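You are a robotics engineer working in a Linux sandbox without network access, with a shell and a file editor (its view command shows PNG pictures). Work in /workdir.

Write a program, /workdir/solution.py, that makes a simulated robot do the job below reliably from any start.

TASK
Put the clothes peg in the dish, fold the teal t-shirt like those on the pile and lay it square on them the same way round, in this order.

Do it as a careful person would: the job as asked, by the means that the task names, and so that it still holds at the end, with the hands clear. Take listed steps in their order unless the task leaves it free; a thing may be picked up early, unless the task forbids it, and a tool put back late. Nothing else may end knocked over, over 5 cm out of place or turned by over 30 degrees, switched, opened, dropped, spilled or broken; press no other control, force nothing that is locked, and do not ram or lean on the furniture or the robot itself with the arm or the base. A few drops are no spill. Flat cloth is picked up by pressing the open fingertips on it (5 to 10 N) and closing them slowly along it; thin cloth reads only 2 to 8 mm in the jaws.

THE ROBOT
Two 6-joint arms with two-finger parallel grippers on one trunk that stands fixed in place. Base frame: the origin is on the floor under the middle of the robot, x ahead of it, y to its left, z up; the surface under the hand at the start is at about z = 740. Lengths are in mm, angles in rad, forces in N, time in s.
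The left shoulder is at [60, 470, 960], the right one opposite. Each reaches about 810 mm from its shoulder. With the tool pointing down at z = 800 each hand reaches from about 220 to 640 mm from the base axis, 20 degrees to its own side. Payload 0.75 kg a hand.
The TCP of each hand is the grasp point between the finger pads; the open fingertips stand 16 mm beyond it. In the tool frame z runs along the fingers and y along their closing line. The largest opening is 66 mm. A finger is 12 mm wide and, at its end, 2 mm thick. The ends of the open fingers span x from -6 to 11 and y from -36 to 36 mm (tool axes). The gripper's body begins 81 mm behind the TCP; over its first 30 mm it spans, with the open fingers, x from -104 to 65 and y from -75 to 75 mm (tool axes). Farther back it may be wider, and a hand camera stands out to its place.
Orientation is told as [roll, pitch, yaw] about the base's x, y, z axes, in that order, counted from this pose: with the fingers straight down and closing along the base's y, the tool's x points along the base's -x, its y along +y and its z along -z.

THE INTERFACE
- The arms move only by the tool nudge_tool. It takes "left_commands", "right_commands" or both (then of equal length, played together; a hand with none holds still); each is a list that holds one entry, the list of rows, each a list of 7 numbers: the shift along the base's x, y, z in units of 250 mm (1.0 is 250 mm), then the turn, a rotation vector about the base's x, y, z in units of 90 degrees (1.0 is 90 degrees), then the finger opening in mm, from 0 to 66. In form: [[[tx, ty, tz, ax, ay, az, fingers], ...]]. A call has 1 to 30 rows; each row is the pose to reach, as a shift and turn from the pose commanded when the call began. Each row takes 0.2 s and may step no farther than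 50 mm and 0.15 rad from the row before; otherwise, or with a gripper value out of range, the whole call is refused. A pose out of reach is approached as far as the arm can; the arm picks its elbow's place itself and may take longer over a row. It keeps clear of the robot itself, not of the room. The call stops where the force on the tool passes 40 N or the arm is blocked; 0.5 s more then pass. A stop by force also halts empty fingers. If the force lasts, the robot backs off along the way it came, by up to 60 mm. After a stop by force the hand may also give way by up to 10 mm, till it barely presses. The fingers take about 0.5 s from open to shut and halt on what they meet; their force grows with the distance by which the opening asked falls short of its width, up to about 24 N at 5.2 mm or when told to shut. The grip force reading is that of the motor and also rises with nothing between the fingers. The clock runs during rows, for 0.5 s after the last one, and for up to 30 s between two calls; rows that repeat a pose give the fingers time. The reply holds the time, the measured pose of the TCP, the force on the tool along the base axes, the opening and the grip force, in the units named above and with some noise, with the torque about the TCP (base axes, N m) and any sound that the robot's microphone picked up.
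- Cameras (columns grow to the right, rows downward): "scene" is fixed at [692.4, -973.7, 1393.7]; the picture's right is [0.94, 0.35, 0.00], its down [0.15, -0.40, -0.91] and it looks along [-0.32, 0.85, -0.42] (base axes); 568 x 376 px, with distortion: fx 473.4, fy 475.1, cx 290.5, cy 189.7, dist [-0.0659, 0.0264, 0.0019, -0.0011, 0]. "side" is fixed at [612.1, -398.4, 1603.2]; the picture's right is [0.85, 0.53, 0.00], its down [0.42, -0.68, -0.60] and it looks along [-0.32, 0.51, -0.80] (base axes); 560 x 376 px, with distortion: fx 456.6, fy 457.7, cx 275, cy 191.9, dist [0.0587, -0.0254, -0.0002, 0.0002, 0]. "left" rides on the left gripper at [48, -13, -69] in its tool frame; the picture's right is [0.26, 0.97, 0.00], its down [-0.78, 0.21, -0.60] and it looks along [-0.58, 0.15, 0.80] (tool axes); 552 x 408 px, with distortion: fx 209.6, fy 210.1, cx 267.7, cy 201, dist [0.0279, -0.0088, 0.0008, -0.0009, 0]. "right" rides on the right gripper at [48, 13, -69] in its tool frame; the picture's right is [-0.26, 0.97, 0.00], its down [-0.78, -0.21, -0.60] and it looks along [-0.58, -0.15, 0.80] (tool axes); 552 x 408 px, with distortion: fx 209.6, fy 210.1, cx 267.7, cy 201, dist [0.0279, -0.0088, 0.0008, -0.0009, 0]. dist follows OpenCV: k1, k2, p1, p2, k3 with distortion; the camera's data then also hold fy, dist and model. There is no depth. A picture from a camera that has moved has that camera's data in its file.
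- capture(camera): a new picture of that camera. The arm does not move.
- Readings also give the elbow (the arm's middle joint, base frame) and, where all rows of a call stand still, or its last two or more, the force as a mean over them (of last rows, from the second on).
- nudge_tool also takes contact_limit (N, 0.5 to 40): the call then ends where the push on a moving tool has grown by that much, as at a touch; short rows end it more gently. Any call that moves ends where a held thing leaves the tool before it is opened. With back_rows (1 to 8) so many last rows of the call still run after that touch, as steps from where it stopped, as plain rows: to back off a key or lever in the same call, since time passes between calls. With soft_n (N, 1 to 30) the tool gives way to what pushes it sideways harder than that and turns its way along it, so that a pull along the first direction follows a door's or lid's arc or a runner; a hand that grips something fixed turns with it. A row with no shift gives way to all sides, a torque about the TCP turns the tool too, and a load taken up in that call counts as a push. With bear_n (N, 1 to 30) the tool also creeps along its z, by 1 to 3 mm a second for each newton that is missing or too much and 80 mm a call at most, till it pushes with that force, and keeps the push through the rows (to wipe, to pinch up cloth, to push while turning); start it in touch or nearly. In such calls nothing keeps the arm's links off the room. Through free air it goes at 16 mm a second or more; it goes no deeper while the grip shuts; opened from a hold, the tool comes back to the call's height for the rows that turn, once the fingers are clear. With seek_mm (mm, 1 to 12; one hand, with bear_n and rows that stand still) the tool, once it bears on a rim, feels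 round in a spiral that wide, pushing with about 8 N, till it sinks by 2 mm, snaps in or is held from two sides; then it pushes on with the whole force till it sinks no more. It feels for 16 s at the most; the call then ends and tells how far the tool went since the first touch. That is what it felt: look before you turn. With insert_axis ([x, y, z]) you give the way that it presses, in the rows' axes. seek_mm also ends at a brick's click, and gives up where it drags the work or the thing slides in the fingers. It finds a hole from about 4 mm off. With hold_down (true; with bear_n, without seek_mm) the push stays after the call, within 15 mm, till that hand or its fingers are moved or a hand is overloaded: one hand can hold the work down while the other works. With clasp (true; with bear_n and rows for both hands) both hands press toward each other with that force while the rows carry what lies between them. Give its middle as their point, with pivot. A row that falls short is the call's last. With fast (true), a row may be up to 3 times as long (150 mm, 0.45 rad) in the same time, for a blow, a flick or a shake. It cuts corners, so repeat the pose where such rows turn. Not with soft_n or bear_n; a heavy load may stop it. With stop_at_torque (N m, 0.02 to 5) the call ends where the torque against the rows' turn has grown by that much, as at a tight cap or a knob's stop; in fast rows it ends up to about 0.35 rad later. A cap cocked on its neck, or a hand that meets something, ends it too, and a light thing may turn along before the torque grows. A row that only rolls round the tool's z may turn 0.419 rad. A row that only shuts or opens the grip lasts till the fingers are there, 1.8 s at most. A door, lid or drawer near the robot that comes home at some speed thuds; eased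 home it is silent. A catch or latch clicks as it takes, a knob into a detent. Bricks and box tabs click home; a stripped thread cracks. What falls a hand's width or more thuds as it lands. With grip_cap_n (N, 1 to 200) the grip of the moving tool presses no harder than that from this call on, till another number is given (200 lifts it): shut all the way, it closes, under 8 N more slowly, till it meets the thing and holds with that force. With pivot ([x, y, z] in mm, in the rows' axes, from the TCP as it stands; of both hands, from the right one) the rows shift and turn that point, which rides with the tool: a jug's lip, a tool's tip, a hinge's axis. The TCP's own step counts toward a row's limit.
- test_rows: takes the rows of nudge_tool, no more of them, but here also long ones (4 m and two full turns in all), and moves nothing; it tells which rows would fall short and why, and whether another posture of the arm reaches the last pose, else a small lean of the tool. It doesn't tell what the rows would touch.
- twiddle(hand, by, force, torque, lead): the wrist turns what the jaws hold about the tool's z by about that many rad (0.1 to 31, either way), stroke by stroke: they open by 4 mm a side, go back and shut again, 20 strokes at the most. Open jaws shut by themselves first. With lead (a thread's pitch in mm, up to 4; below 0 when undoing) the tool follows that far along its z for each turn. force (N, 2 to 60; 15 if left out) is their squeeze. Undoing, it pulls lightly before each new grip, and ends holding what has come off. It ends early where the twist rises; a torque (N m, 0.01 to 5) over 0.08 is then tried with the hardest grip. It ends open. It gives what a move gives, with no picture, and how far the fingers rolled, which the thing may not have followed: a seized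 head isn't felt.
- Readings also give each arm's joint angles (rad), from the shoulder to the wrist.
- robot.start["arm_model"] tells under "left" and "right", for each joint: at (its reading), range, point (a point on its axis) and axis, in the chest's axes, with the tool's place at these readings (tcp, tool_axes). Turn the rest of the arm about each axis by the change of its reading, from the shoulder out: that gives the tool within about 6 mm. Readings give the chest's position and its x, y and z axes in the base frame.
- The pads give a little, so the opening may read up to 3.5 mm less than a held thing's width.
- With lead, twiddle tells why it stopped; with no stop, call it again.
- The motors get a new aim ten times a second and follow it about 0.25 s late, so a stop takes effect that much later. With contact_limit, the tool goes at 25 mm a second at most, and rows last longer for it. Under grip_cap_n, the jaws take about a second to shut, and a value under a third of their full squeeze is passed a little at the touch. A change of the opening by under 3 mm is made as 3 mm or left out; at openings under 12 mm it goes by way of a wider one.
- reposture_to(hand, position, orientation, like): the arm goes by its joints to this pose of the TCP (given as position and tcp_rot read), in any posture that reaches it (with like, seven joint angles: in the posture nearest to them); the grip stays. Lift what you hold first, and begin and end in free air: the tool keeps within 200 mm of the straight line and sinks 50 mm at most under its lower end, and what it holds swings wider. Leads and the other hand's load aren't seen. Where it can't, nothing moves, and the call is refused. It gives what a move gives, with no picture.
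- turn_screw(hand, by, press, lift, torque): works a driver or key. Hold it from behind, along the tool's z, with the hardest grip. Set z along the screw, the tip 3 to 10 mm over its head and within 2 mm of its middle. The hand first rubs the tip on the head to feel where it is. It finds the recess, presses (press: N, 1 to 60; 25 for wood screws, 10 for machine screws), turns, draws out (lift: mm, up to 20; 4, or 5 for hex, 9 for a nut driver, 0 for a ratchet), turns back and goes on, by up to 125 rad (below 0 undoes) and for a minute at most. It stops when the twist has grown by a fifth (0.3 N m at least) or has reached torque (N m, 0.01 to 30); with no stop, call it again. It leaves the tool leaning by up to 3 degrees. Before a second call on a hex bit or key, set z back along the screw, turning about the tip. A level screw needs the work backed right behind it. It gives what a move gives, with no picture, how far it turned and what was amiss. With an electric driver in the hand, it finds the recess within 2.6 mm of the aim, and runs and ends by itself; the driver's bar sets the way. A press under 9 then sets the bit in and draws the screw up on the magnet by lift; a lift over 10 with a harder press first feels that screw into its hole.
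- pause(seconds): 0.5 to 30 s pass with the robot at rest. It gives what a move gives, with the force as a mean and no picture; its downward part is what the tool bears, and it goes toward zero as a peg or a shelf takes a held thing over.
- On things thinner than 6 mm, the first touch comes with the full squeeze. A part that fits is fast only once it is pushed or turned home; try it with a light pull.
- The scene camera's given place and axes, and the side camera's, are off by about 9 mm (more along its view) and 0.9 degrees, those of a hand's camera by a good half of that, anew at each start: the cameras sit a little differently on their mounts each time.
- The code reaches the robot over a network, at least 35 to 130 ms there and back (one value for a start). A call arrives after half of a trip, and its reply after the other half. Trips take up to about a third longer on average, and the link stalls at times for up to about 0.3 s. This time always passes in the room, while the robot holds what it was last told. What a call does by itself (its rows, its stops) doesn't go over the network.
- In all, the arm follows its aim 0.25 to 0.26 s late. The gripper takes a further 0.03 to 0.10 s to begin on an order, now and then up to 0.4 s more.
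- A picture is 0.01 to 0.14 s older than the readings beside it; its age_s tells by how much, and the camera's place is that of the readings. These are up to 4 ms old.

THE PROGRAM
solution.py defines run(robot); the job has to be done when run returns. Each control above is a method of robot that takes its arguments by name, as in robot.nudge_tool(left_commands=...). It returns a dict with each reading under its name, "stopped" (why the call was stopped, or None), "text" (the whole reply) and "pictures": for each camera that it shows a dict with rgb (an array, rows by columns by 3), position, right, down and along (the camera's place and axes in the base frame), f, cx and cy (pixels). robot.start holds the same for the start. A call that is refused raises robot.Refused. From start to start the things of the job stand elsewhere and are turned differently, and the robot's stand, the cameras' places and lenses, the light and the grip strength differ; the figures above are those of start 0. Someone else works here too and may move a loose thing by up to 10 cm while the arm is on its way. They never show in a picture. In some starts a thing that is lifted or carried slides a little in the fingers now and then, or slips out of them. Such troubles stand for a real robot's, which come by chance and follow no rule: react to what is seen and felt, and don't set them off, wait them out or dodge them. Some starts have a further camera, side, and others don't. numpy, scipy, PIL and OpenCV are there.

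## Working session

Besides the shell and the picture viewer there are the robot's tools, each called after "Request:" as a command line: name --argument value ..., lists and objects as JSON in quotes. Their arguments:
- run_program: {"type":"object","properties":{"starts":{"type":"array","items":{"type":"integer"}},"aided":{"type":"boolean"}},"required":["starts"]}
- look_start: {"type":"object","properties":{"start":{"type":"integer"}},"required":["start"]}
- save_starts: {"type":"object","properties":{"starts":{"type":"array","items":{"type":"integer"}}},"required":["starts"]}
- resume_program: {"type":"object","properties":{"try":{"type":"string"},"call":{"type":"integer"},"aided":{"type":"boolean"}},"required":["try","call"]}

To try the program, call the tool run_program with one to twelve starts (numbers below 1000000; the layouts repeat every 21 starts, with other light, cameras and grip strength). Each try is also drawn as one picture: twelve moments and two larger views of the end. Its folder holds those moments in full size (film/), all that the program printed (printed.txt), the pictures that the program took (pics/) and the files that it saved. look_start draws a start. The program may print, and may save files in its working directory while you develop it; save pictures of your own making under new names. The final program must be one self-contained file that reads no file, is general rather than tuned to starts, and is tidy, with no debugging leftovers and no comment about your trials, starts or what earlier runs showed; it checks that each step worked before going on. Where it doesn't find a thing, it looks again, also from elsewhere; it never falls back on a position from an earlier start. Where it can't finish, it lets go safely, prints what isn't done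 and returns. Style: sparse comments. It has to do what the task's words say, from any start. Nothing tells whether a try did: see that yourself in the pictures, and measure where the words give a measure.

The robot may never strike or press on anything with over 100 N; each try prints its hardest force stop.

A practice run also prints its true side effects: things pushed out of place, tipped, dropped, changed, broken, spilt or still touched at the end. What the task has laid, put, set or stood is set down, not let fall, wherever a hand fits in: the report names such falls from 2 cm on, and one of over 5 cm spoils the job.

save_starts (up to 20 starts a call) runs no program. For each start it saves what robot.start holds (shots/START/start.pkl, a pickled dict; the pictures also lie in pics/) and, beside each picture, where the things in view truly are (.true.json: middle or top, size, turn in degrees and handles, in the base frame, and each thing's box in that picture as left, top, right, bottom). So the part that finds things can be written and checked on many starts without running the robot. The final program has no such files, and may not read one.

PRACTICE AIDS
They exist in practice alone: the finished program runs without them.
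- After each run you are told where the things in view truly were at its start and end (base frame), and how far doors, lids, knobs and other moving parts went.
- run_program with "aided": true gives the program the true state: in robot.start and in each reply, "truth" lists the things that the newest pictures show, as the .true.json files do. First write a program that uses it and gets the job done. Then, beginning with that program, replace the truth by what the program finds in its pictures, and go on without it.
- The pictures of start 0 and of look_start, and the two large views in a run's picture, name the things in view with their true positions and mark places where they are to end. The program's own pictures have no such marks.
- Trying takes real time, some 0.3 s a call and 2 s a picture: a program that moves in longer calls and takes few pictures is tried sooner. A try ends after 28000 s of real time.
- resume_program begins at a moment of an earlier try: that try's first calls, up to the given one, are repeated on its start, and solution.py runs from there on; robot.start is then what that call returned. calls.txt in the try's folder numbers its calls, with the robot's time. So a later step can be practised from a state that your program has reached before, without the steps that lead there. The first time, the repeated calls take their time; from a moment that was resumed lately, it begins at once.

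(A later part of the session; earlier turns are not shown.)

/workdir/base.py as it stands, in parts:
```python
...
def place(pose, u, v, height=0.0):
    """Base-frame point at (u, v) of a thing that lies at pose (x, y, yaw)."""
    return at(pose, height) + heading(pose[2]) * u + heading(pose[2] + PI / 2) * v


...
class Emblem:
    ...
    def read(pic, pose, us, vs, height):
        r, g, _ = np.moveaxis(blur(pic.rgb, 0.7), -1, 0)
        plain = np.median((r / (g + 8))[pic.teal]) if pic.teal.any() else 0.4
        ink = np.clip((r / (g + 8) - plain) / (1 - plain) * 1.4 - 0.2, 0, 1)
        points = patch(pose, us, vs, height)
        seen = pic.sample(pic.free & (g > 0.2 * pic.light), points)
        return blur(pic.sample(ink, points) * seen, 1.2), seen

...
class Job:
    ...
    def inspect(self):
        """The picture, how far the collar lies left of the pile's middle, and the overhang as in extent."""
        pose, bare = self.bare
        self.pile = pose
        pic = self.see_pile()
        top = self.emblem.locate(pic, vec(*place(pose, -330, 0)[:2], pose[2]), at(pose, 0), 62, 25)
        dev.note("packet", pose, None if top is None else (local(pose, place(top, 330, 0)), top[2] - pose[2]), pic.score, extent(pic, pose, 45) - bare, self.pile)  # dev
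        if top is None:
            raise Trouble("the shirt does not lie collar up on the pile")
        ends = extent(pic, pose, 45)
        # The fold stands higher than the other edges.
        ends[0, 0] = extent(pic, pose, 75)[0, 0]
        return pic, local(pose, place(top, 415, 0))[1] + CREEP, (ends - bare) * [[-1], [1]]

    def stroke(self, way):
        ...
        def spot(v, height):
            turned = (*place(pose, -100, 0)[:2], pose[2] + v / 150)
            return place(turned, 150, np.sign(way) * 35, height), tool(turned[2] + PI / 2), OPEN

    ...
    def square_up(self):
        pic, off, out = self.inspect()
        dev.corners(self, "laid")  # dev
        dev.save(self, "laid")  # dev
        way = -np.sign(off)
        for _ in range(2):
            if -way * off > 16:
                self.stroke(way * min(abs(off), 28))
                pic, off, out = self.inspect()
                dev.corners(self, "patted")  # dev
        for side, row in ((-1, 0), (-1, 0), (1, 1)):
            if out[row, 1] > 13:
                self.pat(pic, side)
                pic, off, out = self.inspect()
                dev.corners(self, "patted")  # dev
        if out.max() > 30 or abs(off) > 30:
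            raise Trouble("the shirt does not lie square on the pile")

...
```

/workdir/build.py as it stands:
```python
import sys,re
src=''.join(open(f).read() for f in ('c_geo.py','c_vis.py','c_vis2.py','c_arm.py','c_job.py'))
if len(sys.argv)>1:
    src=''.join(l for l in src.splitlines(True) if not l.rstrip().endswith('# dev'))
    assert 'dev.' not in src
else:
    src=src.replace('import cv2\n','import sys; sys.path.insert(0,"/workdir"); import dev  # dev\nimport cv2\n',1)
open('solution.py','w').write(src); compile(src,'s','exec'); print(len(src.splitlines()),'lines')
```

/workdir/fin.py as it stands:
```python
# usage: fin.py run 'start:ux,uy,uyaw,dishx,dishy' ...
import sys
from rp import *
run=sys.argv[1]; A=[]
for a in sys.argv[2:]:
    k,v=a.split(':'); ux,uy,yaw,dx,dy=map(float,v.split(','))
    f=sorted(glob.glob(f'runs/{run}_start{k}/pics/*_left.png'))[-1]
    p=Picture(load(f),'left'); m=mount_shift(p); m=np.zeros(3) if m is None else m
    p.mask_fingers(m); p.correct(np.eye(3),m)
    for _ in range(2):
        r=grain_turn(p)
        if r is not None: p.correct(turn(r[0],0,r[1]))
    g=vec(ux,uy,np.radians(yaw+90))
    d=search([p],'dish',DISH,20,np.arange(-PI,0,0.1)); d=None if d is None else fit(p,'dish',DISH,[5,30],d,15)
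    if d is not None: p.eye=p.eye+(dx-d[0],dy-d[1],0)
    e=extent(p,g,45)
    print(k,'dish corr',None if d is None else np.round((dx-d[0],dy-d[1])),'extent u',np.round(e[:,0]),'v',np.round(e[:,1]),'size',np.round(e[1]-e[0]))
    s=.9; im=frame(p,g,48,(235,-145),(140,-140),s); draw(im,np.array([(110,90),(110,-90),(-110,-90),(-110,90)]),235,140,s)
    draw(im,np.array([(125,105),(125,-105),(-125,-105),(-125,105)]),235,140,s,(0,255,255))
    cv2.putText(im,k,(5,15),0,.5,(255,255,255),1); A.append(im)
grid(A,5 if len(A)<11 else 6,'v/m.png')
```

```bash
cd /workdir && for f in runs/04[0-7]_*/notes.txt; do echo -n "$(echo $f | cut -d/ -f2) "; grep -E '^ +K end' $f | tail -1 | tr -d '\n'; grep -E '^ +C end' $f | tail -1 | sed -E 's/.*(\[[-0-9.]+,[-0-9.]+,[-0-9.]+\])\] ([0-9]+) .*/ neck \1 top \2/'; echo; done | grep K; diff <(sed -n '/^SHOULDER_AT/,$p' final_v43.py) <(sed -n '/^SHOULDER_AT/,$p' final_v48.py); diff <(grep -n -A2 'way = \[(160' final_v38.py) <(grep -n -A2 'way = \[(160' final_v48.py)
```

```text
040_start216     K end [[-106,-83],[101,-85],[97,100],[-105,83]] [-13,1.90] 0.27 neck [108,4.5,43] top 816
040_start220     K end [[-105,-85],[96,-89],[80,105],[-103,82]] [-14,0.00] 0.29 neck [99,9.0,43] top 821
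042_start185     K end [[-113,-81],[85,-105],[92,107],[-110,89]] [-13,0.91] 0.31 neck [106,1.58,43] top 821
042_start187     K end [[77,-103],[90,98],[-117,79],[-119,-80]] [-20,-1.70] 0.29 neck [100,1.49,43] top 821
042_start212     K end [[-105,-82],[95,-86],[95,101],[-115,81]] [-15,5.3] 0.28 neck [100,15,43] top 815
042_start220     K end [[98,-92],[90,110],[-107,87],[-104,-84]] [-12,4.8] 0.29 neck [107,-5.1,46] top 821
042_start230     K end [[82,-95],[112,85],[-101,96],[-119,-66]] [-16,4.6] 0.28 neck [108,8.4,43] top 821
042_start251     K end [[86,-83],[96,97],[-111,88],[-101,-70]] [-13,15] 0.26 neck [100,14,43] top 824
045_start251     K end [[86,-90],[97,89],[-116,85],[-109,-72]] [-13,8.5] 0.27 neck [100,7.5,43] top 818
047_start10513     K end [[-108,-88],[87,-96],[102,101],[-112,92]] [-19,0.33] 0.30 neck [107,8.6,43] top 828
047_start2117     K end [[84,-106],[105,96],[-110,92],[-112,-89]] [-15,1.21] 0.30 neck [107,5.6,43] top 820
047_start3331     K end [[-106,-72],[84,-103],[104,100],[-99,94]] [-11,2.1] 0.29 neck [111,4.4,43] top 822
3c3
< FOLD = 204.0  # from the hem to the cross fold
---
> FOLD = 209.0  # from the hem to the cross fold
29c29
<         self.room = self.grip = self.emblem = self.pile_emblem = self.home = self.bare = None
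---
>         self.room = self.grip = self.emblem = self.pile_emblem = self.home = self.bare = self.landing = None
276c276
<         high.update({h: np.clip(arms.tip(h)[2] - TABLE - arms.floor[h] - 207 + 2 * SIDE[h], -15, 15) for h in HANDS})
---
>         high.update({h: np.clip(arms.tip(h)[2] - TABLE - arms.floor[h] - 206 + 3 * SIDE[h], -15, 18) for h in HANDS})
403,405c403,405
<             landing = self.sight_landing()
<             if landing is not None:
<                 return landing
---
>             self.landing = self.sight_landing()
>             if self.landing is not None:
>                 return
438c438
<     def draw_over_pile(self, landing, held, along):
---
>     def draw_over_pile(self, held, along):
443c443
<         track = landing - (0, 0, 0.02)
---
>         track = self.landing - (0, 0, 0.02)
519c519,520
<         self.draw_over_pile(self.bring_pile(), *self.take_middle())
---
>         self.bring_pile()
>         self.draw_over_pile(*self.take_middle())
531a533,535
>             # The top shirt hides the pile's outline; unless it has moved, the close look at its print tells more.
>             if self.stacked and np.linalg.norm(self.pile[:2] - self.landing[:2]) < 35:
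>                 self.pile = self.landing
1,3c1,3
< 1154:        way = [(160, 240), (145, 221), (110, 202), (65, 177), (20, 148), (-24, 118, 0.25), (-61, 91, 0.6),
< 1155-               (-92, 66, 1), (-95, 60, 1)]
< 1156-        arms.follow({h: [over(h, *w) for w in way] for h in HANDS})
---
> 1194:        way = [(160, 240), (145, 221), (110, 202), (65, 177), (20, 148), (-24, 118, 0.25), (-61, 91, 0.6),
> 1195-               (-92, 66, 1), (-95, 60, 1)]
> 1196-        arms.follow({h: [over(h, *w) for w in way] for h in HANDS})
```

```bash
cd /workdir && python3 - <<'E'
s=open('c_job.py').read()
for a,b in (("(-24, 118, 0.25), (-61, 91, 0.6),\n               (-92, 66, 1), (-95, 60, 1)]","(-22, 118, 0.25), (-57, 91, 0.6),\n               (-87, 66, 1), (-90, 60, 1)]"),
            ("place(pose, -330, 0)","place(pose, -321, 0)"),("if -way * off > 16:","if -way * off > 13:"),
            ("place(pose, -100, 0)[:2], pose[2] + v / 150","place(pose, -95, 0)[:2], pose[2] + v / 150")):
    assert s.count(a)==1,a; s=s.replace(a,b)
open('c_job.py','w').write(s)
E
python3 build.py && cp solution.py base.py && python3 build.py final && python3 lint.py && cp solution.py final_v53.py; diff final_v48.py solution.py; sed -n '/^class Emblem/,/^def /p' solution.py
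```

```text
1333 lines
1298 lines
unused top run
undefined set()
long []
['print(f"Not done: {what} ({trouble}).")']
1194,1195c1194,1195
<         way = [(160, 240), (145, 221), (110, 202), (65, 177), (20, 148), (-24, 118, 0.25), (-61, 91, 0.6),
<                (-92, 66, 1), (-95, 60, 1)]
---
>         way = [(160, 240), (145, 221), (110, 202), (65, 177), (20, 148), (-22, 118, 0.25), (-57, 91, 0.6),
>                (-87, 66, 1), (-90, 60, 1)]
1207c1207
<         top = self.emblem.locate(pic, vec(*place(pose, -330, 0)[:2], pose[2]), at(pose, 0), 62, 25)
---
>         top = self.emblem.locate(pic, vec(*place(pose, -321, 0)[:2], pose[2]), at(pose, 0), 62, 25)
1220c1220
<             turned = (*place(pose, -100, 0)[:2], pose[2] + v / 150)
---
>             turned = (*place(pose, -95, 0)[:2], pose[2] + v / 150)
1246c1246
<             if -way * off > 16:
---
>             if -way * off > 13:
class Emblem:
    """The print on a shirt, remembered from one picture to find the shirt's pose in others."""

    def __init__(self, pic, pose, us, height):
        self.us, self.vs = np.arange(*us, 2.0), np.arange(-66, 67, 2.0)
        self.ink, self.seen = self.read(pic, pose, self.us, self.vs, height)

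    @staticmethod
    def read(pic, pose, us, vs, height):
        r, g, _ = np.moveaxis(blur(pic.rgb, 0.7), -1, 0)
        plain = np.median((r / (g + 8))[pic.teal]) if pic.teal.any() else 0.4
        ink = np.clip((r / (g + 8) - plain) / (1 - plain) * 1.4 - 0.2, 0, 1)
        points = patch(pose, us, vs, height)
        seen = pic.sample(pic.free & (g > 0.2 * pic.light), points)
        return blur(pic.sample(ink, points) * seen, 1.2), seen

    def locate(self, pic, guess, focus, height, margin=20):
        us, vs = (a[0] + 2.0 * np.arange(-margin, len(a) + margin) for a in (self.us, self.vs))
        u, v = local(guess, focus)
        weight = np.float32(self.seen / (1 + ((self.us[:, None] - u) ** 2 + (self.vs - v) ** 2) / 70 ** 2))
        best = (0.55, None)
        for yaw in np.arange(-0.15, 0.151, 0.015):
            pose = vec(*place((*focus[:2], guess[2] + yaw), -u, -v)[:2], guess[2] + yaw)
            ink, seen = self.read(pic, pose, us, vs, height)
            both, theirs, mine = (cv2.matchTemplate(a, b * weight, cv2.TM_CCORR) for a, b in
                                  ((ink, self.ink), (ink * ink, np.float32(1)), (seen, self.ink ** 2)))
            score = both / np.sqrt(np.abs(theirs * mine) + 1)
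            i, j = np.unravel_index(score.argmax(), score.shape)
            if score[i, j] > best[0]:
                best = (score[i, j], vec(*place(pose, 2 * (i - margin), 2 * (j - margin))[:2], pose[2]))
        return best[1]


def edge_of(pic, pose, u, side, height=4.0):
```

Request:
run_program --starts '[40005,40006,40008,40010,40012,40013,40015,40017,40018,40020,40022,40025]'

```text
start 40005: the program ran to its end; ended at 244 s after 139 calls; force stops 0; side effects: none; picture: runs/053_start40005/film.png
truly, at the start (base frame, mm): clothes peg middle [393.0, -178.0, 748.0], turned 162.0 degrees; class dish top [545.0, 460.0, 745.0], turned -90.0 degrees; teal t-shirt middle [468.0, 90.0, 742.0], its own corners (two of the hem, then the upper outer ends) [[237.0, 257.0, 742.0], [237.0, -76.0, 742.0], [583.0, -162.0, 743.0], [583.0, 342.0, 743.0]], the middle of its top edge [671.0, 90.0, 742.0], 100% lying open; folded teal t-shirt middle [361.0, 442.0, 771.0], turned -84.0 degrees; folded teal t-shirt middle [361.0, 448.0, 750.0], turned -87.0 degrees; dish middle [545.0, 460.0, 755.0], turned -90.0 degrees; napkin middle [440.0, -330.0, 755.0], its own corners [[436.0, -238.0, 741.0], [396.0, -324.0, 741.0], [435.0, -487.0, 741.0], [569.0, -301.0, 741.0]], 31% lying open; flavour card middle [255.0, -410.0, 773.0], turned -90.0 degrees
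truly, at the end (base frame, mm): clothes peg middle [546.0, 464.0, 753.0], turned 90.0 degrees; class dish top [549.0, 460.0, 745.0], turned -90.0 degrees; teal t-shirt middle [337.0, 437.0, 795.0], its own corners (two of the hem, then the upper outer ends) [[416.0, 476.0, 795.0], [442.0, 409.0, 794.0], [421.0, 458.0, 784.0], [389.0, 394.0, 808.0]], the middle of its top edge [447.0, 454.0, 783.0], 28% lying open; flavour card middle [255.0, -410.0, 773.0], turned -90.0 degrees; napkin middle [440.0, -330.0, 755.0], its own corners [[436.0, -238.0, 741.0], [396.0, -324.0, 741.0], [435.0, -487.0, 741.0], [569.0, -301.0, 741.0]], 31% lying open; iced petit four middle [277.0, -530.0, 764.0], turned -96.0 degrees; folded teal t-shirt middle [350.0, 441.0, 771.0], turned -82.0 degrees; folded teal t-shirt middle [355.0, 437.0, 750.0], turned -86.0 degrees; iced petit four middle [277.0, -607.0, 763.0], turned -92.0 degrees; dish middle [549.0, 460.0, 755.0], turned -90.0 degrees; sample plate middle [277.0, -645.0, 743.0], turned -90.0 degrees; door lever middle [39.0, 672.0, 1021.0], turned to -0.0 degrees (shut 0.0, open 40.0); iced petit four middle [277.0, -684.0, 763.0], turned -86.0 degrees
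truly, parts that move: door lever turns from 0 (shut) to 40 (open) degrees: -0 at the start, -0 to -0 on the way, -0 at the end

start 40006: the program ran to its end; ended at 247 s after 131 calls; force stops 0; side effects: none; picture: runs/053_start40006/film.png
truly, at the start (base frame, mm): clothes peg middle [304.0, -147.0, 748.0], turned 124.0 degrees; class dish top [495.0, 460.0, 745.0], turned -90.0 degrees; teal t-shirt middle [418.0, 90.0, 742.0], its own corners (two of the hem, then the upper outer ends) [[187.0, 256.0, 742.0], [187.0, -77.0, 742.0], [533.0, -163.0, 743.0], [533.0, 342.0, 743.0]], the middle of its top edge [621.0, 90.0, 742.0], 100% lying open; folded teal t-shirt middle [309.0, 442.0, 771.0], turned -86.0 degrees; dish middle [495.0, 460.0, 755.0], turned -90.0 degrees; folded teal t-shirt middle [310.0, 447.0, 750.0], turned -89.0 degrees; napkin middle [390.0, -330.0, 755.0], its own corners [[386.0, -238.0, 741.0], [346.0, -324.0, 741.0], [384.0, -487.0, 741.0], [519.0, -301.0, 741.0]], 31% lying open
truly, at the end (base frame, mm): clothes peg middle [491.0, 462.0, 753.0], turned 91.0 degrees; class dish top [495.0, 460.0, 745.0], turned -89.0 degrees; teal t-shirt middle [307.0, 446.0, 795.0], its own corners (two of the hem, then the upper outer ends) [[398.0, 495.0, 790.0], [413.0, 416.0, 787.0], [364.0, 455.0, 787.0], [354.0, 398.0, 804.0]], the middle of its top edge [417.0, 457.0, 783.0], 26% lying open; napkin middle [390.0, -330.0, 755.0], its own corners [[386.0, -238.0, 741.0], [346.0, -324.0, 741.0], [384.0, -487.0, 741.0], [519.0, -301.0, 741.0]], 31% lying open; flavour card middle [205.0, -410.0, 773.0], turned -90.0 degrees; folded teal t-shirt middle [318.0, 445.0, 771.0], turned -86.0 degrees; iced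 petit four middle [227.0, -530.0, 764.0], turned -96.0 degrees; folded teal t-shirt middle [321.0, 444.0, 750.0], turned -86.0 degrees; dish middle [495.0, 460.0, 755.0], turned -89.0 degrees; iced petit four middle [227.0, -607.0, 763.0], turned -92.0 degrees; sample plate middle [227.0, -645.0, 743.0], turned -90.0 degrees; door lever middle [-11.0, 672.0, 1021.0], turned to -0.0 degrees (shut 0.0, open 40.0); iced petit four middle [227.0, -684.0, 763.0], turned -86.0 degrees
truly, parts that move: door lever turns from 0 (shut) to 40 (open) degrees: -0 at the start, -0 to -0 on the way, -0 at the end

start 40008: the program ran to its end; ended at 235 s after 132 calls; force stops 0; side effects: none; picture: runs/053_start40008/film.png
truly, at the start (base frame, mm): clothes peg middle [244.0, -123.0, 748.0], turned 8.0 degrees; class dish top [495.0, 510.0, 745.0], turned -90.0 degrees; teal t-shirt middle [418.0, 140.0, 742.0], its own corners (two of the hem, then the upper outer ends) [[187.0, 306.0, 742.0], [187.0, -27.0, 742.0], [533.0, -113.0, 743.0], [533.0, 392.0, 743.0]], the middle of its top edge [621.0, 140.0, 742.0], 100% lying open; folded teal t-shirt middle [309.0, 528.0, 771.0], turned -93.0 degrees; folded teal t-shirt middle [307.0, 528.0, 750.0], turned -96.0 degrees; dish middle [495.0, 510.0, 755.0], turned -90.0 degrees; napkin middle [390.0, -280.0, 755.0], its own corners [[386.0, -188.0, 741.0], [346.0, -274.0, 741.0], [384.0, -437.0, 741.0], [519.0, -251.0, 741.0]], 31% lying open; flavour card middle [205.0, -360.0, 773.0], turned -90.0 degrees
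truly, at the end (base frame, mm): clothes peg middle [498.0, 507.0, 753.0], turned -90.0 degrees; class dish top [495.0, 510.0, 745.0], turned -90.0 degrees; teal t-shirt middle [324.0, 545.0, 798.0], its own corners (two of the hem, then the upper outer ends) [[419.0, 592.0, 786.0], [406.0, 469.0, 786.0], [378.0, 546.0, 786.0], [373.0, 493.0, 811.0]], the middle of its top edge [437.0, 547.0, 783.0], 27% lying open; napkin middle [390.0, -280.0, 755.0], its own corners [[386.0, -188.0, 741.0], [346.0, -274.0, 741.0], [384.0, -437.0, 741.0], [519.0, -251.0, 741.0]], 31% lying open; flavour card middle [205.0, -360.0, 773.0], turned -90.0 degrees; iced petit four middle [227.0, -480.0, 764.0], turned -96.0 degrees; folded teal t-shirt middle [333.0, 536.0, 771.0], turned -93.0 degrees; iced petit four middle [227.0, -557.0, 763.0], turned -92.0 degrees; folded teal t-shirt middle [330.0, 529.0, 750.0], turned -93.0 degrees; dish middle [495.0, 510.0, 755.0], turned -90.0 degrees; sample plate middle [227.0, -595.0, 743.0], turned -90.0 degrees; iced petit four middle [227.0, -634.0, 763.0], turned -86.0 degrees; door lever middle [-11.0, 722.0, 1021.0], turned to -0.0 degrees (shut 0.0, open 40.0); leaflet middle [668.0, -560.0, 873.0], turned -90.0 degrees
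truly, parts that move: door lever turns from 0 (shut) to 40 (open) degrees: -0 at the start, -0 to -0 on the way, -0 at the end

start 40010: the program ran to its end; ended at 251 s after 140 calls; force stops 0; side effects: none; picture: runs/053_start40010/film.png
truly, at the start (base frame, mm): clothes peg middle [334.0, -154.0, 748.0], turned 2.0 degrees; class dish top [545.0, 460.0, 745.0], turned -90.0 degrees; teal t-shirt middle [468.0, 90.0, 742.0], its own corners (two of the hem, then the upper outer ends) [[237.0, 256.0, 742.0], [237.0, -77.0, 742.0], [583.0, -163.0, 743.0], [583.0, 342.0, 743.0]], the middle of its top edge [671.0, 90.0, 742.0], 100% lying open; folded teal t-shirt middle [357.0, 435.0, 771.0], turned -91.0 degrees; folded teal t-shirt middle [355.0, 437.0, 750.0], turned -94.0 degrees; dish middle [545.0, 460.0, 755.0], turned -90.0 degrees
truly, at the end (base frame, mm): clothes peg middle [545.0, 453.0, 753.0], turned -91.0 degrees; class dish top [545.0, 460.0, 745.0], turned -90.0 degrees; teal t-shirt middle [348.0, 436.0, 795.0], its own corners (two of the hem, then the upper outer ends) [[453.0, 467.0, 789.0], [447.0, 375.0, 794.0], [397.0, 448.0, 786.0], [393.0, 398.0, 802.0]], the middle of its top edge [460.0, 445.0, 784.0], 27% lying open; flavour card middle [255.0, -410.0, 773.0], turned -90.0 degrees; napkin middle [440.0, -330.0, 755.0], its own corners [[436.0, -238.0, 741.0], [396.0, -324.0, 741.0], [434.0, -487.0, 741.0], [569.0, -301.0, 741.0]], 31% lying open; iced petit four middle [277.0, -530.0, 764.0], turned -96.0 degrees; folded teal t-shirt middle [356.0, 436.0, 771.0], turned -87.0 degrees; folded teal t-shirt middle [360.0, 432.0, 750.0], turned -87.0 degrees; iced petit four middle [277.0,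 -607.0, 763.0], turned -92.0 degrees; dish middle [545.0, 460.0, 755.0], turned -90.0 degrees; sample plate middle [277.0, -645.0, 743.0], turned -90.0 degrees; door lever middle [39.0, 672.0, 1021.0], turned to -0.0 degrees (shut 0.0, open 40.0); iced petit four middle [277.0, -684.0, 763.0], turned -86.0 degrees
truly, parts that move: door lever turns from 0 (shut) to 40 (open) degrees: -0 at the start, -0 to -0 on the way, -0 at the end

start 40012: the program ran to its end; ended at 237 s after 128 calls; force stops 0; side effects: none; picture: runs/053_start40012/film.png
truly, at the start (base frame, mm): clothes peg middle [334.0, -157.0, 748.0], turned 113.0 degrees; class dish top [545.0, 460.0, 745.0], turned -90.0 degrees; teal t-shirt middle [468.0, 90.0, 742.0], its own corners (two of the hem, then the upper outer ends) [[237.0, 256.0, 742.0], [237.0, -77.0, 742.0], [583.0, -163.0, 743.0], [583.0, 342.0, 743.0]], the middle of its top edge [671.0, 90.0, 742.0], 100% lying open; folded teal t-shirt middle [365.0, 445.0, 771.0], turned -86.0 degrees; folded teal t-shirt middle [366.0, 450.0, 750.0], turned -89.0 degrees; dish middle [545.0, 460.0, 755.0], turned -90.0 degrees; napkin middle [440.0, -330.0, 755.0], its own corners [[436.0, -238.0, 741.0], [396.0, -324.0, 741.0], [434.0, -487.0, 741.0], [569.0, -301.0, 741.0]], 31% lying open; flavour card middle [255.0, -410.0, 773.0], turned -90.0 degrees
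truly, at the end (base frame, mm): clothes peg middle [559.0, 461.0, 753.0], turned 88.0 degrees; class dish top [554.0, 460.0, 745.0], turned -92.0 degrees; teal t-shirt middle [356.0, 451.0, 797.0], its own corners (two of the hem, then the upper outer ends) [[442.0, 482.0, 791.0], [427.0, 441.0, 783.0], [416.0, 450.0, 787.0], [393.0, 391.0, 800.0]], the middle of its top edge [473.0, 453.0, 783.0], 27% lying open; flavour card middle [255.0, -410.0, 773.0], turned -90.0 degrees; napkin middle [440.0, -330.0, 755.0], its own corners [[436.0, -238.0, 741.0], [396.0, -324.0, 741.0], [434.0, -487.0, 741.0], [569.0, -301.0, 741.0]], 31% lying open; iced petit four middle [277.0, -530.0, 764.0], turned -96.0 degrees; folded teal t-shirt middle [367.0, 444.0, 771.0], turned -89.0 degrees; iced petit four middle [277.0, -607.0, 763.0], turned -92.0 degrees; folded teal t-shirt middle [371.0, 440.0, 750.0], turned -89.0 degrees; dish middle [554.0, 460.0, 755.0], turned -92.0 degrees; sample plate middle [277.0, -645.0, 743.0], turned -90.0 degrees; iced petit four middle [277.0, -684.0, 763.0], turned -86.0 degrees; door lever middle [39.0, 672.0, 1021.0], turned to -0.0 degrees (shut 0.0, open 40.0)
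truly, parts that move: door lever turns from 0 (shut) to 40 (open) degrees: -0 at the start, -0 to -0 on the way, -0 at the end

start 40013: the program ran to its end; ended at 233 s after 126 calls; force stops 0; side effects: none; picture: runs/053_start40013/film.png
truly, at the start (base frame, mm): clothes peg middle [282.0, -152.0, 748.0], turned 2.0 degrees; class dish top [545.0, 460.0, 745.0], turned -90.0 degrees; teal t-shirt middle [468.0, 90.0, 742.0], its own corners (two of the hem, then the upper outer ends) [[237.0, 257.0, 742.0], [237.0, -76.0, 742.0], [583.0, -162.0, 743.0], [583.0, 342.0, 743.0]], the middle of its top edge [671.0, 90.0, 742.0], 100% lying open; folded teal t-shirt middle [357.0, 453.0, 771.0], turned -93.0 degrees; folded teal t-shirt middle [355.0, 453.0, 750.0], turned -96.0 degrees; dish middle [545.0, 460.0, 755.0], turned -90.0 degrees; napkin middle [440.0, -330.0, 755.0], its own corners [[436.0, -238.0, 741.0], [396.0, -324.0, 741.0], [435.0, -487.0, 741.0], [569.0, -301.0, 741.0]], 31% lying open
truly, at the end (base frame, mm): clothes peg middle [538.0, 456.0, 753.0], turned -87.0 degrees; class dish top [543.0, 460.0, 745.0], turned -88.0 degrees; teal t-shirt middle [349.0, 454.0, 796.0], its own corners (two of the hem, then the upper outer ends) [[422.0, 470.0, 793.0], [434.0, 413.0, 793.0], [412.0, 439.0, 795.0], [399.0, 400.0, 804.0]], the middle of its top edge [464.0, 443.0, 783.0], 27% lying open; flavour card middle [255.0, -410.0, 773.0], turned -90.0 degrees; napkin middle [440.0, -330.0, 755.0], its own corners [[436.0, -238.0, 741.0], [396.0, -324.0, 741.0], [435.0, -487.0, 741.0], [569.0, -301.0, 741.0]], 31% lying open; iced petit four middle [277.0, -530.0, 764.0], turned -96.0 degrees; folded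 teal t-shirt middle [366.0, 445.0, 771.0], turned -95.0 degrees; folded teal t-shirt middle [362.0, 438.0, 750.0], turned -95.0 degrees; iced petit four middle [277.0, -607.0, 763.0], turned -92.0 degrees; dish middle [543.0, 460.0, 755.0], turned -88.0 degrees; door lever middle [39.0, 672.0, 1021.0], turned to -0.0 degrees (shut 0.0, open 40.0); sample plate middle [277.0, -645.0, 743.0], turned -90.0 degrees; iced petit four middle [277.0, -684.0, 763.0], turned -86.0 degrees
truly, parts that move: door lever turns from 0 (shut) to 40 (open) degrees: -0 at the start, -0 to -0 on the way, -0 at the end

start 40015: the program ran to its end; ended at 251 s after 146 calls; force stops 0; side effects: none; picture: runs/053_start40015/film.png
truly, at the start (base frame, mm): clothes peg middle [293.0, -223.0, 748.0], turned -11.0 degrees; class dish top [545.0, 460.0, 745.0], turned -90.0 degrees; teal t-shirt middle [468.0, 90.0, 742.0], its own corners (two of the hem, then the upper outer ends) [[237.0, 256.0, 742.0], [237.0, -77.0, 742.0], [583.0, -163.0, 743.0], [583.0, 342.0, 743.0]], the middle of its top edge [671.0, 90.0, 742.0], 100% lying open; folded teal t-shirt middle [348.0, 486.0, 771.0], turned -89.0 degrees; dish middle [545.0, 460.0, 755.0], turned -90.0 degrees; folded teal t-shirt middle [346.0, 490.0, 750.0], turned -91.0 degrees; napkin middle [440.0, -330.0, 755.0], its own corners [[436.0, -238.0, 741.0], [396.0, -324.0, 741.0], [434.0, -487.0, 741.0], [569.0, -301.0, 741.0]], 31% lying open; flavour card middle [255.0, -410.0, 773.0], turned -90.0 degrees
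truly, at the end (base frame, mm): clothes peg middle [545.0, 459.0, 753.0], turned -87.0 degrees; class dish top [547.0, 461.0, 745.0], turned -89.0 degrees; teal t-shirt middle [345.0, 508.0, 794.0], its own corners (two of the hem, then the upper outer ends) [[414.0, 543.0, 788.0], [419.0, 463.0, 786.0], [410.0, 516.0, 783.0], [418.0, 479.0, 793.0]], the middle of its top edge [468.0, 502.0, 788.0], 30% lying open; flavour card middle [255.0, -410.0, 773.0], turned -90.0 degrees; napkin middle [440.0, -330.0, 755.0], its own corners [[436.0, -238.0, 741.0], [396.0, -324.0, 741.0], [434.0, -487.0, 741.0], [569.0, -301.0, 741.0]], 31% lying open; iced petit four middle [277.0, -530.0, 764.0], turned -96.0 degrees; folded teal t-shirt middle [355.0, 501.0, 771.0], turned -93.0 degrees; folded teal t-shirt middle [356.0, 493.0, 750.0], turned -93.0 degrees; iced petit four middle [277.0, -607.0, 763.0], turned -92.0 degrees; door lever middle [39.0, 672.0, 1021.0], turned to -0.0 degrees (shut 0.0, open 40.0); dish middle [547.0, 461.0, 755.0], turned -89.0 degrees; sample plate middle [277.0, -645.0, 743.0], turned -90.0 degrees; iced petit four middle [277.0, -684.0, 763.0], turned -86.0 degrees
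truly, parts that move: door lever turns from 0 (shut) to 40 (open) degrees: -0 at the start, -0 to -0 on the way, -0 at the end

start 40017: the program ran to its end; ended at 264 s after 142 calls; force stops 0; side effects: none; picture: runs/053_start40017/film.png
truly, at the start (base frame, mm): clothes peg middle [272.0, -132.0, 748.0], turned -128.0 degrees; class dish top [495.0, 460.0, 745.0], turned -90.0 degrees; teal t-shirt middle [418.0, 90.0, 742.0], its own corners (two of the hem, then the upper outer ends) [[187.0, 256.0, 742.0], [187.0, -77.0, 742.0], [533.0, -163.0, 743.0], [533.0, 342.0, 743.0]], the middle of its top edge [621.0, 90.0, 742.0], 100% lying open; folded teal t-shirt middle [309.0, 424.0, 771.0], turned -89.0 degrees; dish middle [495.0, 460.0, 755.0], turned -90.0 degrees; folded teal t-shirt middle [307.0, 428.0, 750.0], turned -91.0 degrees; napkin middle [390.0, -330.0, 755.0], its own corners [[386.0, -238.0, 741.0], [346.0, -324.0, 741.0], [384.0, -487.0, 741.0], [519.0, -301.0, 741.0]], 31% lying open
truly, at the end (base frame, mm): clothes peg middle [487.0, 459.0, 753.0], turned -89.0 degrees; class dish top [491.0, 460.0, 745.0], turned -89.0 degrees; teal t-shirt middle [299.0, 433.0, 797.0], its own corners (two of the hem, then the upper outer ends) [[401.0, 464.0, 791.0], [394.0, 416.0, 793.0], [333.0, 440.0, 787.0], [341.0, 390.0, 810.0]], the middle of its top edge [406.0, 446.0, 790.0], 26% lying open; napkin middle [390.0, -330.0, 755.0], its own corners [[386.0, -238.0, 741.0], [346.0, -324.0, 741.0], [384.0, -487.0, 741.0], [519.0, -301.0, 741.0]], 31% lying open; flavour card middle [205.0, -410.0, 773.0], turned -90.0 degrees; iced petit four middle [227.0, -530.0, 764.0], turned -96.0 degrees; folded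 teal t-shirt middle [320.0, 436.0, 771.0], turned -85.0 degrees; folded teal t-shirt middle [325.0, 431.0, 750.0], turned -88.0 degrees; dish middle [491.0, 460.0, 755.0], turned -89.0 degrees; iced petit four middle [227.0, -607.0, 763.0], turned -92.0 degrees; sample plate middle [227.0, -645.0, 743.0], turned -90.0 degrees; door lever middle [-11.0, 672.0, 1021.0], turned to -0.0 degrees (shut 0.0, open 40.0); iced petit four middle [227.0, -684.0, 763.0], turned -86.0 degrees
truly, parts that move: door lever turns from 0 (shut) to 40 (open) degrees: -0 at the start, -0 to -0 on the way, -0 at the end

start 40018: the program ran to its end; ended at 283 s after 144 calls; force stops 0; side effects: none; picture: runs/053_start40018/film.png
truly, at the start (base frame, mm): clothes peg middle [286.0, -173.0, 748.0], turned -17.0 degrees; class dish top [495.0, 460.0, 745.0], turned -90.0 degrees; teal t-shirt middle [418.0, 90.0, 742.0], its own corners (two of the hem, then the upper outer ends) [[187.0, 256.0, 742.0], [187.0, -77.0, 742.0], [533.0, -163.0, 743.0], [533.0, 342.0, 743.0]], the middle of its top edge [621.0, 90.0, 742.0], 100% lying open; folded teal t-shirt middle [310.0, 418.0, 771.0], turned -93.0 degrees; dish middle [495.0, 460.0, 755.0], turned -90.0 degrees; folded teal t-shirt middle [309.0, 419.0, 750.0], turned -96.0 degrees; napkin middle [390.0, -330.0, 755.0], its own corners [[386.0, -238.0, 741.0], [346.0, -324.0, 741.0], [384.0, -487.0, 741.0], [519.0, -301.0, 741.0]], 31% lying open
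truly, at the end (base frame, mm): clothes peg middle [501.0, 454.0, 753.0], turned -92.0 degrees; class dish top [497.0, 460.0, 745.0], turned -91.0 degrees; teal t-shirt middle [329.0, 425.0, 795.0], its own corners (two of the hem, then the upper outer ends) [[402.0, 489.0, 785.0], [406.0, 393.0, 787.0], [400.0, 444.0, 784.0], [389.0, 374.0, 805.0]], the middle of its top edge [448.0, 417.0, 783.0], 30% lying open; napkin middle [390.0, -330.0, 755.0], its own corners [[386.0, -238.0, 741.0], [346.0, -324.0, 741.0], [384.0, -487.0, 741.0], [519.0, -301.0, 741.0]], 31% lying open; flavour card middle [205.0, -410.0, 773.0], turned -90.0 degrees; folded teal t-shirt middle [341.0, 421.0, 771.0], turned -93.0 degrees; iced petit four middle [227.0, -530.0, 764.0], turned -96.0 degrees; folded teal t-shirt middle [337.0, 412.0, 750.0], turned -94.0 degrees; dish middle [497.0, 460.0, 755.0], turned -91.0 degrees; iced petit four middle [227.0, -607.0, 763.0], turned -92.0 degrees; sample plate middle [227.0, -645.0, 743.0], turned -90.0 degrees; door lever middle [-11.0, 672.0, 1021.0], turned to -0.0 degrees (shut 0.0, open 40.0)
truly, parts that move: door lever turns from 0 (shut) to 40 (open) degrees: -0 at the start, -0 to -0 on the way, -0 at the end

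start 40020: the program ran to its end; ended at 257 s after 130 calls; force stops 0; side effects: none; picture: runs/053_start40020/film.png
truly, at the start (base frame, mm): clothes peg middle [277.0, -178.0, 748.0], turned 3.0 degrees; class dish top [545.0, 560.0, 745.0], turned -90.0 degrees; teal t-shirt middle [468.0, 190.0, 742.0], its own corners (two of the hem, then the upper outer ends) [[237.0, 356.0, 742.0], [237.0, 23.0, 742.0], [583.0, -63.0, 743.0], [583.0, 442.0, 743.0]], the middle of its top edge [671.0, 190.0, 742.0], 100% lying open; folded teal t-shirt middle [354.0, 557.0, 771.0], turned -89.0 degrees; folded teal t-shirt middle [353.0, 560.0, 750.0], turned -92.0 degrees; dish middle [545.0, 560.0, 755.0], turned -90.0 degrees; napkin middle [440.0, -230.0, 755.0], its own corners [[436.0, -138.0, 741.0], [396.0, -224.0, 741.0], [434.0, -387.0, 741.0], [569.0, -201.0, 741.0]], 31% lying open; flavour card middle [255.0, -310.0, 773.0], turned -90.0 degrees
truly, at the end (base frame, mm): clothes peg middle [543.0, 558.0, 753.0], turned -90.0 degrees; class dish top [546.0, 560.0, 745.0], turned -90.0 degrees; teal t-shirt middle [332.0, 568.0, 795.0], its own corners (two of the hem, then the upper outer ends) [[425.0, 609.0, 789.0], [434.0, 522.0, 786.0], [377.0, 596.0, 789.0], [383.0, 520.0, 802.0]], the middle of its top edge [446.0, 581.0, 783.0], 27% lying open; flavour card middle [255.0, -310.0, 773.0], turned -90.0 degrees; iced petit four middle [277.0, -430.0, 764.0], turned -96.0 degrees; napkin middle [440.0, -230.0, 755.0], its own corners [[436.0, -138.0, 741.0], [396.0, -224.0, 741.0], [434.0, -387.0, 741.0], [569.0, -201.0, 741.0]], 31% lying open; iced petit four middle [277.0, -507.0, 763.0], turned -92.0 degrees; folded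 teal t-shirt middle [346.0, 567.0, 771.0], turned -87.0 degrees; sample plate middle [277.0, -545.0, 743.0], turned -90.0 degrees; iced petit four middle [277.0, -584.0, 763.0], turned -86.0 degrees; folded teal t-shirt middle [351.0, 564.0, 750.0], turned -87.0 degrees; dish middle [546.0, 560.0, 755.0], turned -90.0 degrees; door lever middle [39.0, 772.0, 1021.0], turned to -0.0 degrees (shut 0.0, open 40.0); iced petit four middle [277.0, -661.0, 763.0], turned -87.0 degrees
truly, parts that move: door lever turns from 0 (shut) to 40 (open) degrees: -0 at the start, -0 to -0 on the way, -0 at the end

start 40022: the program ran to its end; ended at 289 s after 165 calls; force stops 0; side effects: none; picture: runs/053_start40022/film.png
truly, at the start (base frame, mm): clothes peg middle [385.0, -154.0, 748.0], turned -93.0 degrees; class dish top [545.0, 460.0, 745.0], turned -90.0 degrees; teal t-shirt middle [468.0, 90.0, 742.0], its own corners (two of the hem, then the upper outer ends) [[237.0, 256.0, 742.0], [237.0, -77.0, 742.0], [583.0, -163.0, 743.0], [583.0, 342.0, 743.0]], the middle of its top edge [671.0, 90.0, 742.0], 100% lying open; folded teal t-shirt middle [351.0, 416.0, 771.0], turned -89.0 degrees; folded teal t-shirt middle [349.0, 420.0, 750.0], turned -92.0 degrees; dish middle [545.0, 460.0, 755.0], turned -90.0 degrees; napkin middle [440.0, -330.0, 755.0], its own corners [[436.0, -238.0, 741.0], [396.0, -324.0, 741.0], [434.0, -487.0, 741.0], [569.0, -301.0, 741.0]], 31% lying open
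truly, at the end (base frame, mm): clothes peg middle [543.0, 456.0, 753.0], turned -89.0 degrees; class dish top [546.0, 460.0, 745.0], turned -89.0 degrees; teal t-shirt middle [339.0, 415.0, 793.0], its own corners (two of the hem, then the upper outer ends) [[417.0, 495.0, 786.0], [411.0, 376.0, 786.0], [409.0, 430.0, 785.0], [407.0, 402.0, 793.0]], the middle of its top edge [458.0, 430.0, 783.0], 31% lying open; flavour card middle [255.0, -410.0, 773.0], turned -90.0 degrees; napkin middle [440.0, -330.0, 755.0], its own corners [[436.0, -238.0, 741.0], [396.0, -324.0, 741.0], [434.0, -487.0, 741.0], [569.0, -301.0, 741.0]], 31% lying open; iced petit four middle [277.0, -530.0, 764.0], turned -96.0 degrees; folded teal t-shirt middle [349.0, 414.0, 771.0], turned -87.0 degrees; folded teal t-shirt middle [350.0, 406.0, 750.0], turned -90.0 degrees; iced petit four middle [277.0, -607.0, 763.0], turned -92.0 degrees; dish middle [546.0, 460.0, 755.0], turned -89.0 degrees; sample plate middle [277.0, -645.0, 743.0], turned -90.0 degrees; door lever middle [39.0, 672.0, 1021.0], turned to -0.0 degrees (shut 0.0, open 40.0); iced petit four middle [277.0, -684.0, 763.0], turned -86.0 degrees
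truly, parts that move: door lever turns from 0 (shut) to 40 (open) degrees: -0 at the start, -0 to -0 on the way, -0 at the end

start 40025: the program ran to its end; ended at 250 s after 151 calls; force stops 0; side effects: none; picture: runs/053_start40025/film.png
truly, at the start (base frame, mm): clothes peg middle [230.0, -182.0, 748.0], turned 89.0 degrees; class dish top [545.0, 460.0, 745.0], turned -90.0 degrees; teal t-shirt middle [468.0, 90.0, 742.0], its own corners (two of the hem, then the upper outer ends) [[237.0, 257.0, 742.0], [237.0, -76.0, 742.0], [583.0, -162.0, 743.0], [583.0, 342.0, 743.0]], the middle of its top edge [671.0, 90.0, 742.0], 100% lying open; folded teal t-shirt middle [359.0, 443.0, 771.0], turned -92.0 degrees; folded teal t-shirt middle [357.0, 444.0, 750.0], turned -95.0 degrees; dish middle [545.0, 460.0, 755.0], turned -90.0 degrees; napkin middle [440.0, -330.0, 755.0], its own corners [[436.0, -238.0, 741.0], [396.0, -324.0, 741.0], [435.0, -487.0, 741.0], [569.0, -301.0, 741.0]], 31% lying open
truly, at the end (base frame, mm): clothes peg middle [542.0, 462.0, 753.0], turned 88.0 degrees; class dish top [544.0, 460.0, 745.0], turned -90.0 degrees; teal t-shirt middle [350.0, 454.0, 795.0], its own corners (two of the hem, then the upper outer ends) [[446.0, 496.0, 786.0], [443.0, 411.0, 787.0], [404.0, 474.0, 788.0], [391.0, 395.0, 800.0]], the middle of its top edge [463.0, 444.0, 783.0], 28% lying open; flavour card middle [255.0, -410.0, 773.0], turned -90.0 degrees; napkin middle [440.0, -330.0, 755.0], its own corners [[436.0, -238.0, 741.0], [396.0, -324.0, 741.0], [435.0, -487.0, 741.0], [569.0, -301.0, 741.0]], 31% lying open; iced petit four middle [277.0, -530.0, 764.0], turned -96.0 degrees; folded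 teal t-shirt middle [372.0, 445.0, 771.0], turned -96.0 degrees; iced petit four middle [277.0, -607.0, 763.0], turned -92.0 degrees; folded teal t-shirt middle [368.0, 436.0, 750.0], turned -96.0 degrees; sample plate middle [277.0, -645.0, 743.0], turned -90.0 degrees; dish middle [544.0, 460.0, 755.0], turned -90.0 degrees; door lever middle [39.0, 672.0, 1021.0], turned to -0.0 degrees (shut 0.0, open 40.0); iced petit four middle [277.0, -684.0, 763.0], turned -86.0 degrees
truly, parts that move: door lever turns from 0 (shut) to 40 (open) degrees: -0 at the start, -0 to -0 on the way, -0 at the end
```

```bash
cd /workdir; cat runs/053_*/printed.txt; timeout 550 python3 fin.py 053 40005:350,441,-82,549,460 40006:318,445,-86,495,460 40008:333,536,-93,495,510 40010:356,436,-87,545,460 40012:367,444,-89,554,460 40013:366,445,-95,543,460 40015:355,501,-93,547,461 40017:320,436,-85,491,460 40018:341,421,-93,497,460 40020:346,567,-87,546,560 40022:349,414,-87,546,460 40025:372,445,-96,544,460
```

```text
40005 dish corr [14. 16.] extent u [-118.  112.] v [-106.   98.] size [230. 204.]
40006 dish corr [-7. 12.] extent u [-126.  112.] v [-108.   98.] size [238. 206.]
40008 dish corr [-12.  17.] extent u [-122.  112.] v [-82. 116.] size [234. 198.]
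40010 dish corr [17.  2.] extent u [-130.  122.] v [-92. 100.] size [252. 192.]
40012 dish corr [-22.  15.] extent u [-126.  114.] v [-84. 104.] size [240. 188.]
40013 dish corr [16.  2.] extent u [-134.  112.] v [-84. 104.] size [246. 188.]
40015 dish corr [1. 4.] extent u [-126.  122.] v [-92. 110.] size [248. 202.]
40017 dish corr [-17.  14.] extent u [-134.  104.] v [-94. 100.] size [238. 194.]
40018 dish corr [  8. -19.] extent u [-122.  114.] v [-106.  102.] size [236. 208.]
40020 dish corr [-30.  11.] extent u [-126.  110.] v [-98. 100.] size [236. 198.]
40022 dish corr [12. 19.] extent u [-134.  122.] v [-108.  118.] size [256. 226.]
40025 dish corr [5. 8.] extent u [-136.  104.] v [-90. 108.] size [240. 198.]
```

View /workdir/v/m.png

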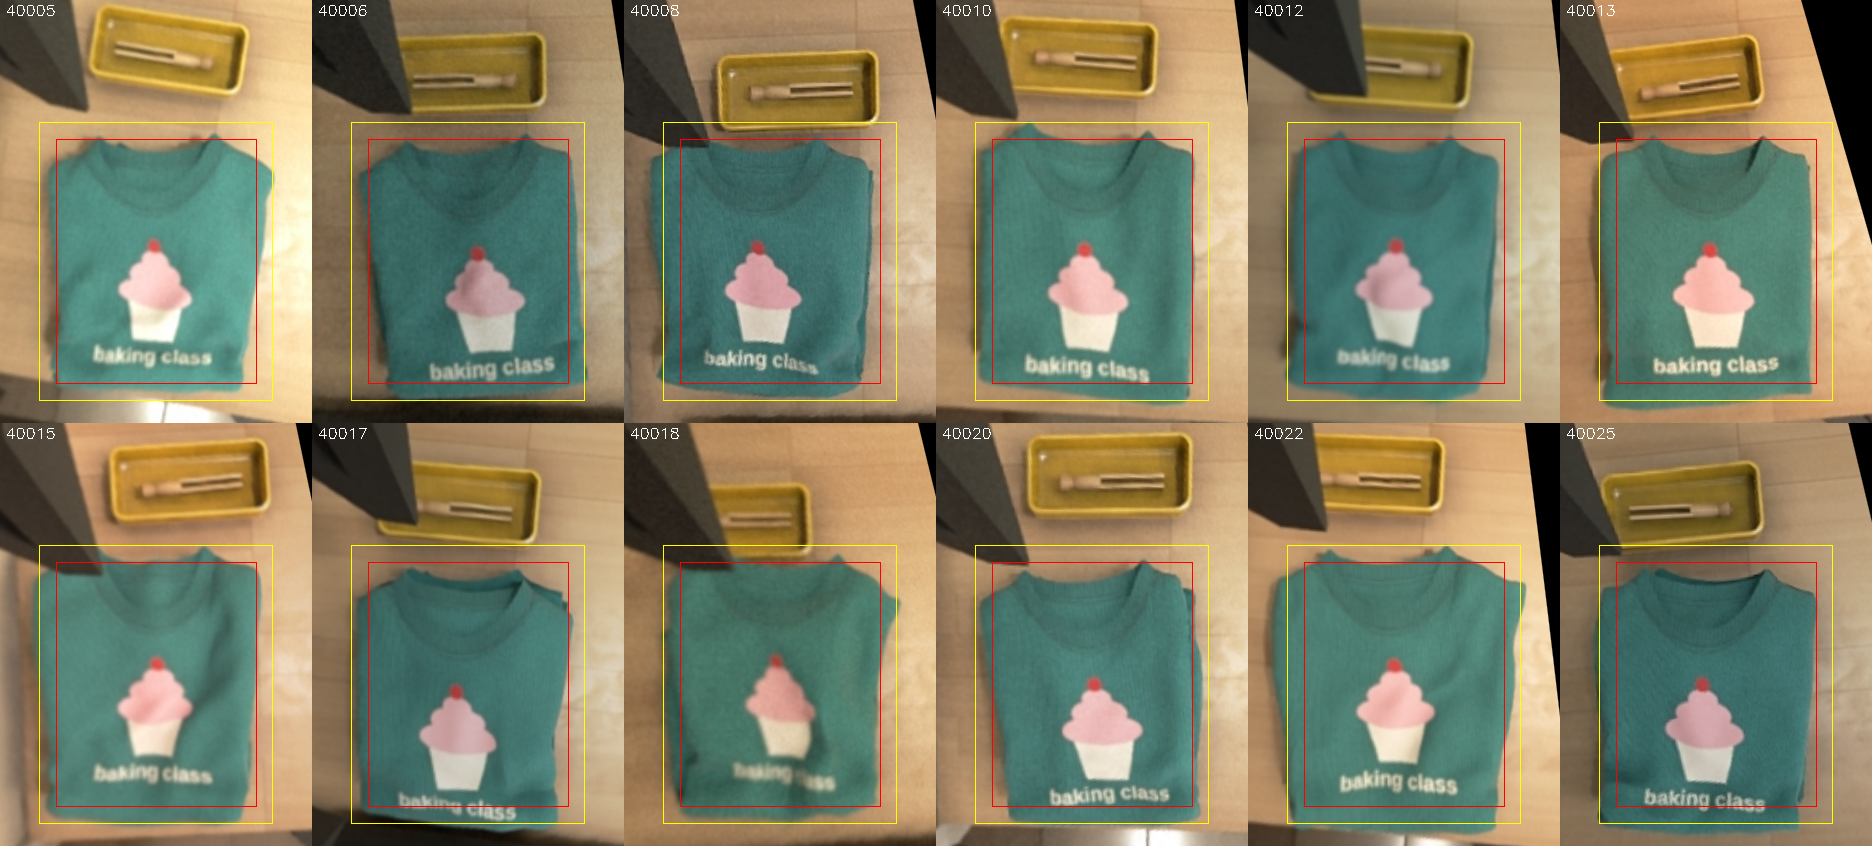

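```bash
cd /workdir && timeout 570 python3 fin2.py $(ls runs | grep -E '^053') | cut -c1-175 | head -12
```

```text
005 strip L  90  89  88  87 nan R  90  81  86  88  87 |first L  90  90  94  98 R  88  90  98 104 |n 4 last L  88  88  94  98 R  88  94 100 106 u -126.0 98.0
006 strip L 100  93  90  89 nan R  84  85  86  85  86 |first L  94  92  94  94 R  82  86  90  92 |n 2 last L  90  94  94 100 R  84  84  86  86 u -124.0 98.0
053_start40008 fail IndexError('list index out of range')
010 strip L  89  88  88  88 nan R  85  86  87  86  88 |first L  94  92  90  90 R  90  94  96  98 |n 3 last L  92  94  92  90 R  88  92  92  92 u -124.0 106.0
012 strip L 103  99  94  90  90 R  77  77  86  89  93 |first L  96  86  86  84 R  76  82  90  98 |n 3 last L  92  92  94  92 R  82  84  86  86 u -118.0 110.0
053_start40013 fail IndexError('list index out of range')
015 strip L  96  89  86  82 nan R  81  82  83  83  85 |first L  94  92  92  88 R  82  92 104 108 |n 2 last L  94  96 102 104 R  80  82  86  90 u -124.0 102.0
017 strip L  93  92  90  90 nan R  93  93  95  97 101 |first L  80  82  86  88 R  82  84  84  84 |n 3 last L  84  88  90  90 R  88  88  96 100 u -120.0 104.0
018 strip L  95  86  81  80  88 R  78  87  92  97 104 |first L  92 100 106 100 R  84  84  92 104 |n 3 last L  96 102 100 100 R  82  82  86 102 u -120.0 102.0
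020 strip L  96  94  90  92 nan R  80  81  80  76  73 |first L  94  92  94  94 R  78  88  92  90 |n 2 last L  88  88  90  92 R  80  90  94  96 u -120.0 108.0
022 strip L nan  98  92  88 nan R  81  81  89  92  94 |first L  96  98 102 100 R  92 104 114 120 |n 6 last L  96 100 106 104 R  90 100 102 114 u -132.0 106.0
025 strip L  92  90  88  88 nan R  83  84  88  90  96 |first L  88  90  96  96 R  82  88  92  96 |n 2 last L  90  90  96  94 R  86  88  94  96 u -116.0 108.0
```

```bash
cd /workdir && ls runs/053_start40022/pics | grep png | tr '\n' ' '; python3 - <<'E'
import cv2,glob,numpy as np,json
fs=sorted(glob.glob('runs/053_start40022/pics/*_left.png'))
fs=[f for f in fs if int(f.split('/')[-1][:3])>70]
A=[]
for f in fs:
    im=cv2.resize(cv2.imread(f)[20:330,100:450],None,fx=1.05,fy=1.05,interpolation=cv2.INTER_CUBIC); cv2.putText(im,f.split('/')[-1][:3],(5,15),0,.6,(0,0,255),2); A.append(im)
while len(A)%5: A.append(A[0]*0)
cv2.imwrite('v/n.png',np.vstack([np.hstack(A[i:i+5]) for i in range(0,len(A),5)]))
E
```

```text
000_left.png 000_right.png 000_scene.png 000_side.png 003_right.png 005_right.png 024_left.png 035_left.png 042_left.png 045_left.png 047_left.png 051_left.png 053_left.png 056_right.png 070_right.png 090_left.png 092_left.png 095_left.png 113_left.png 115_left.png 119_right.png 122_left.png 124_right.png 149_left.png 160_left.png 167_left.png 173_left.png 180_left.png 182_left.png 197_left.png 
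```

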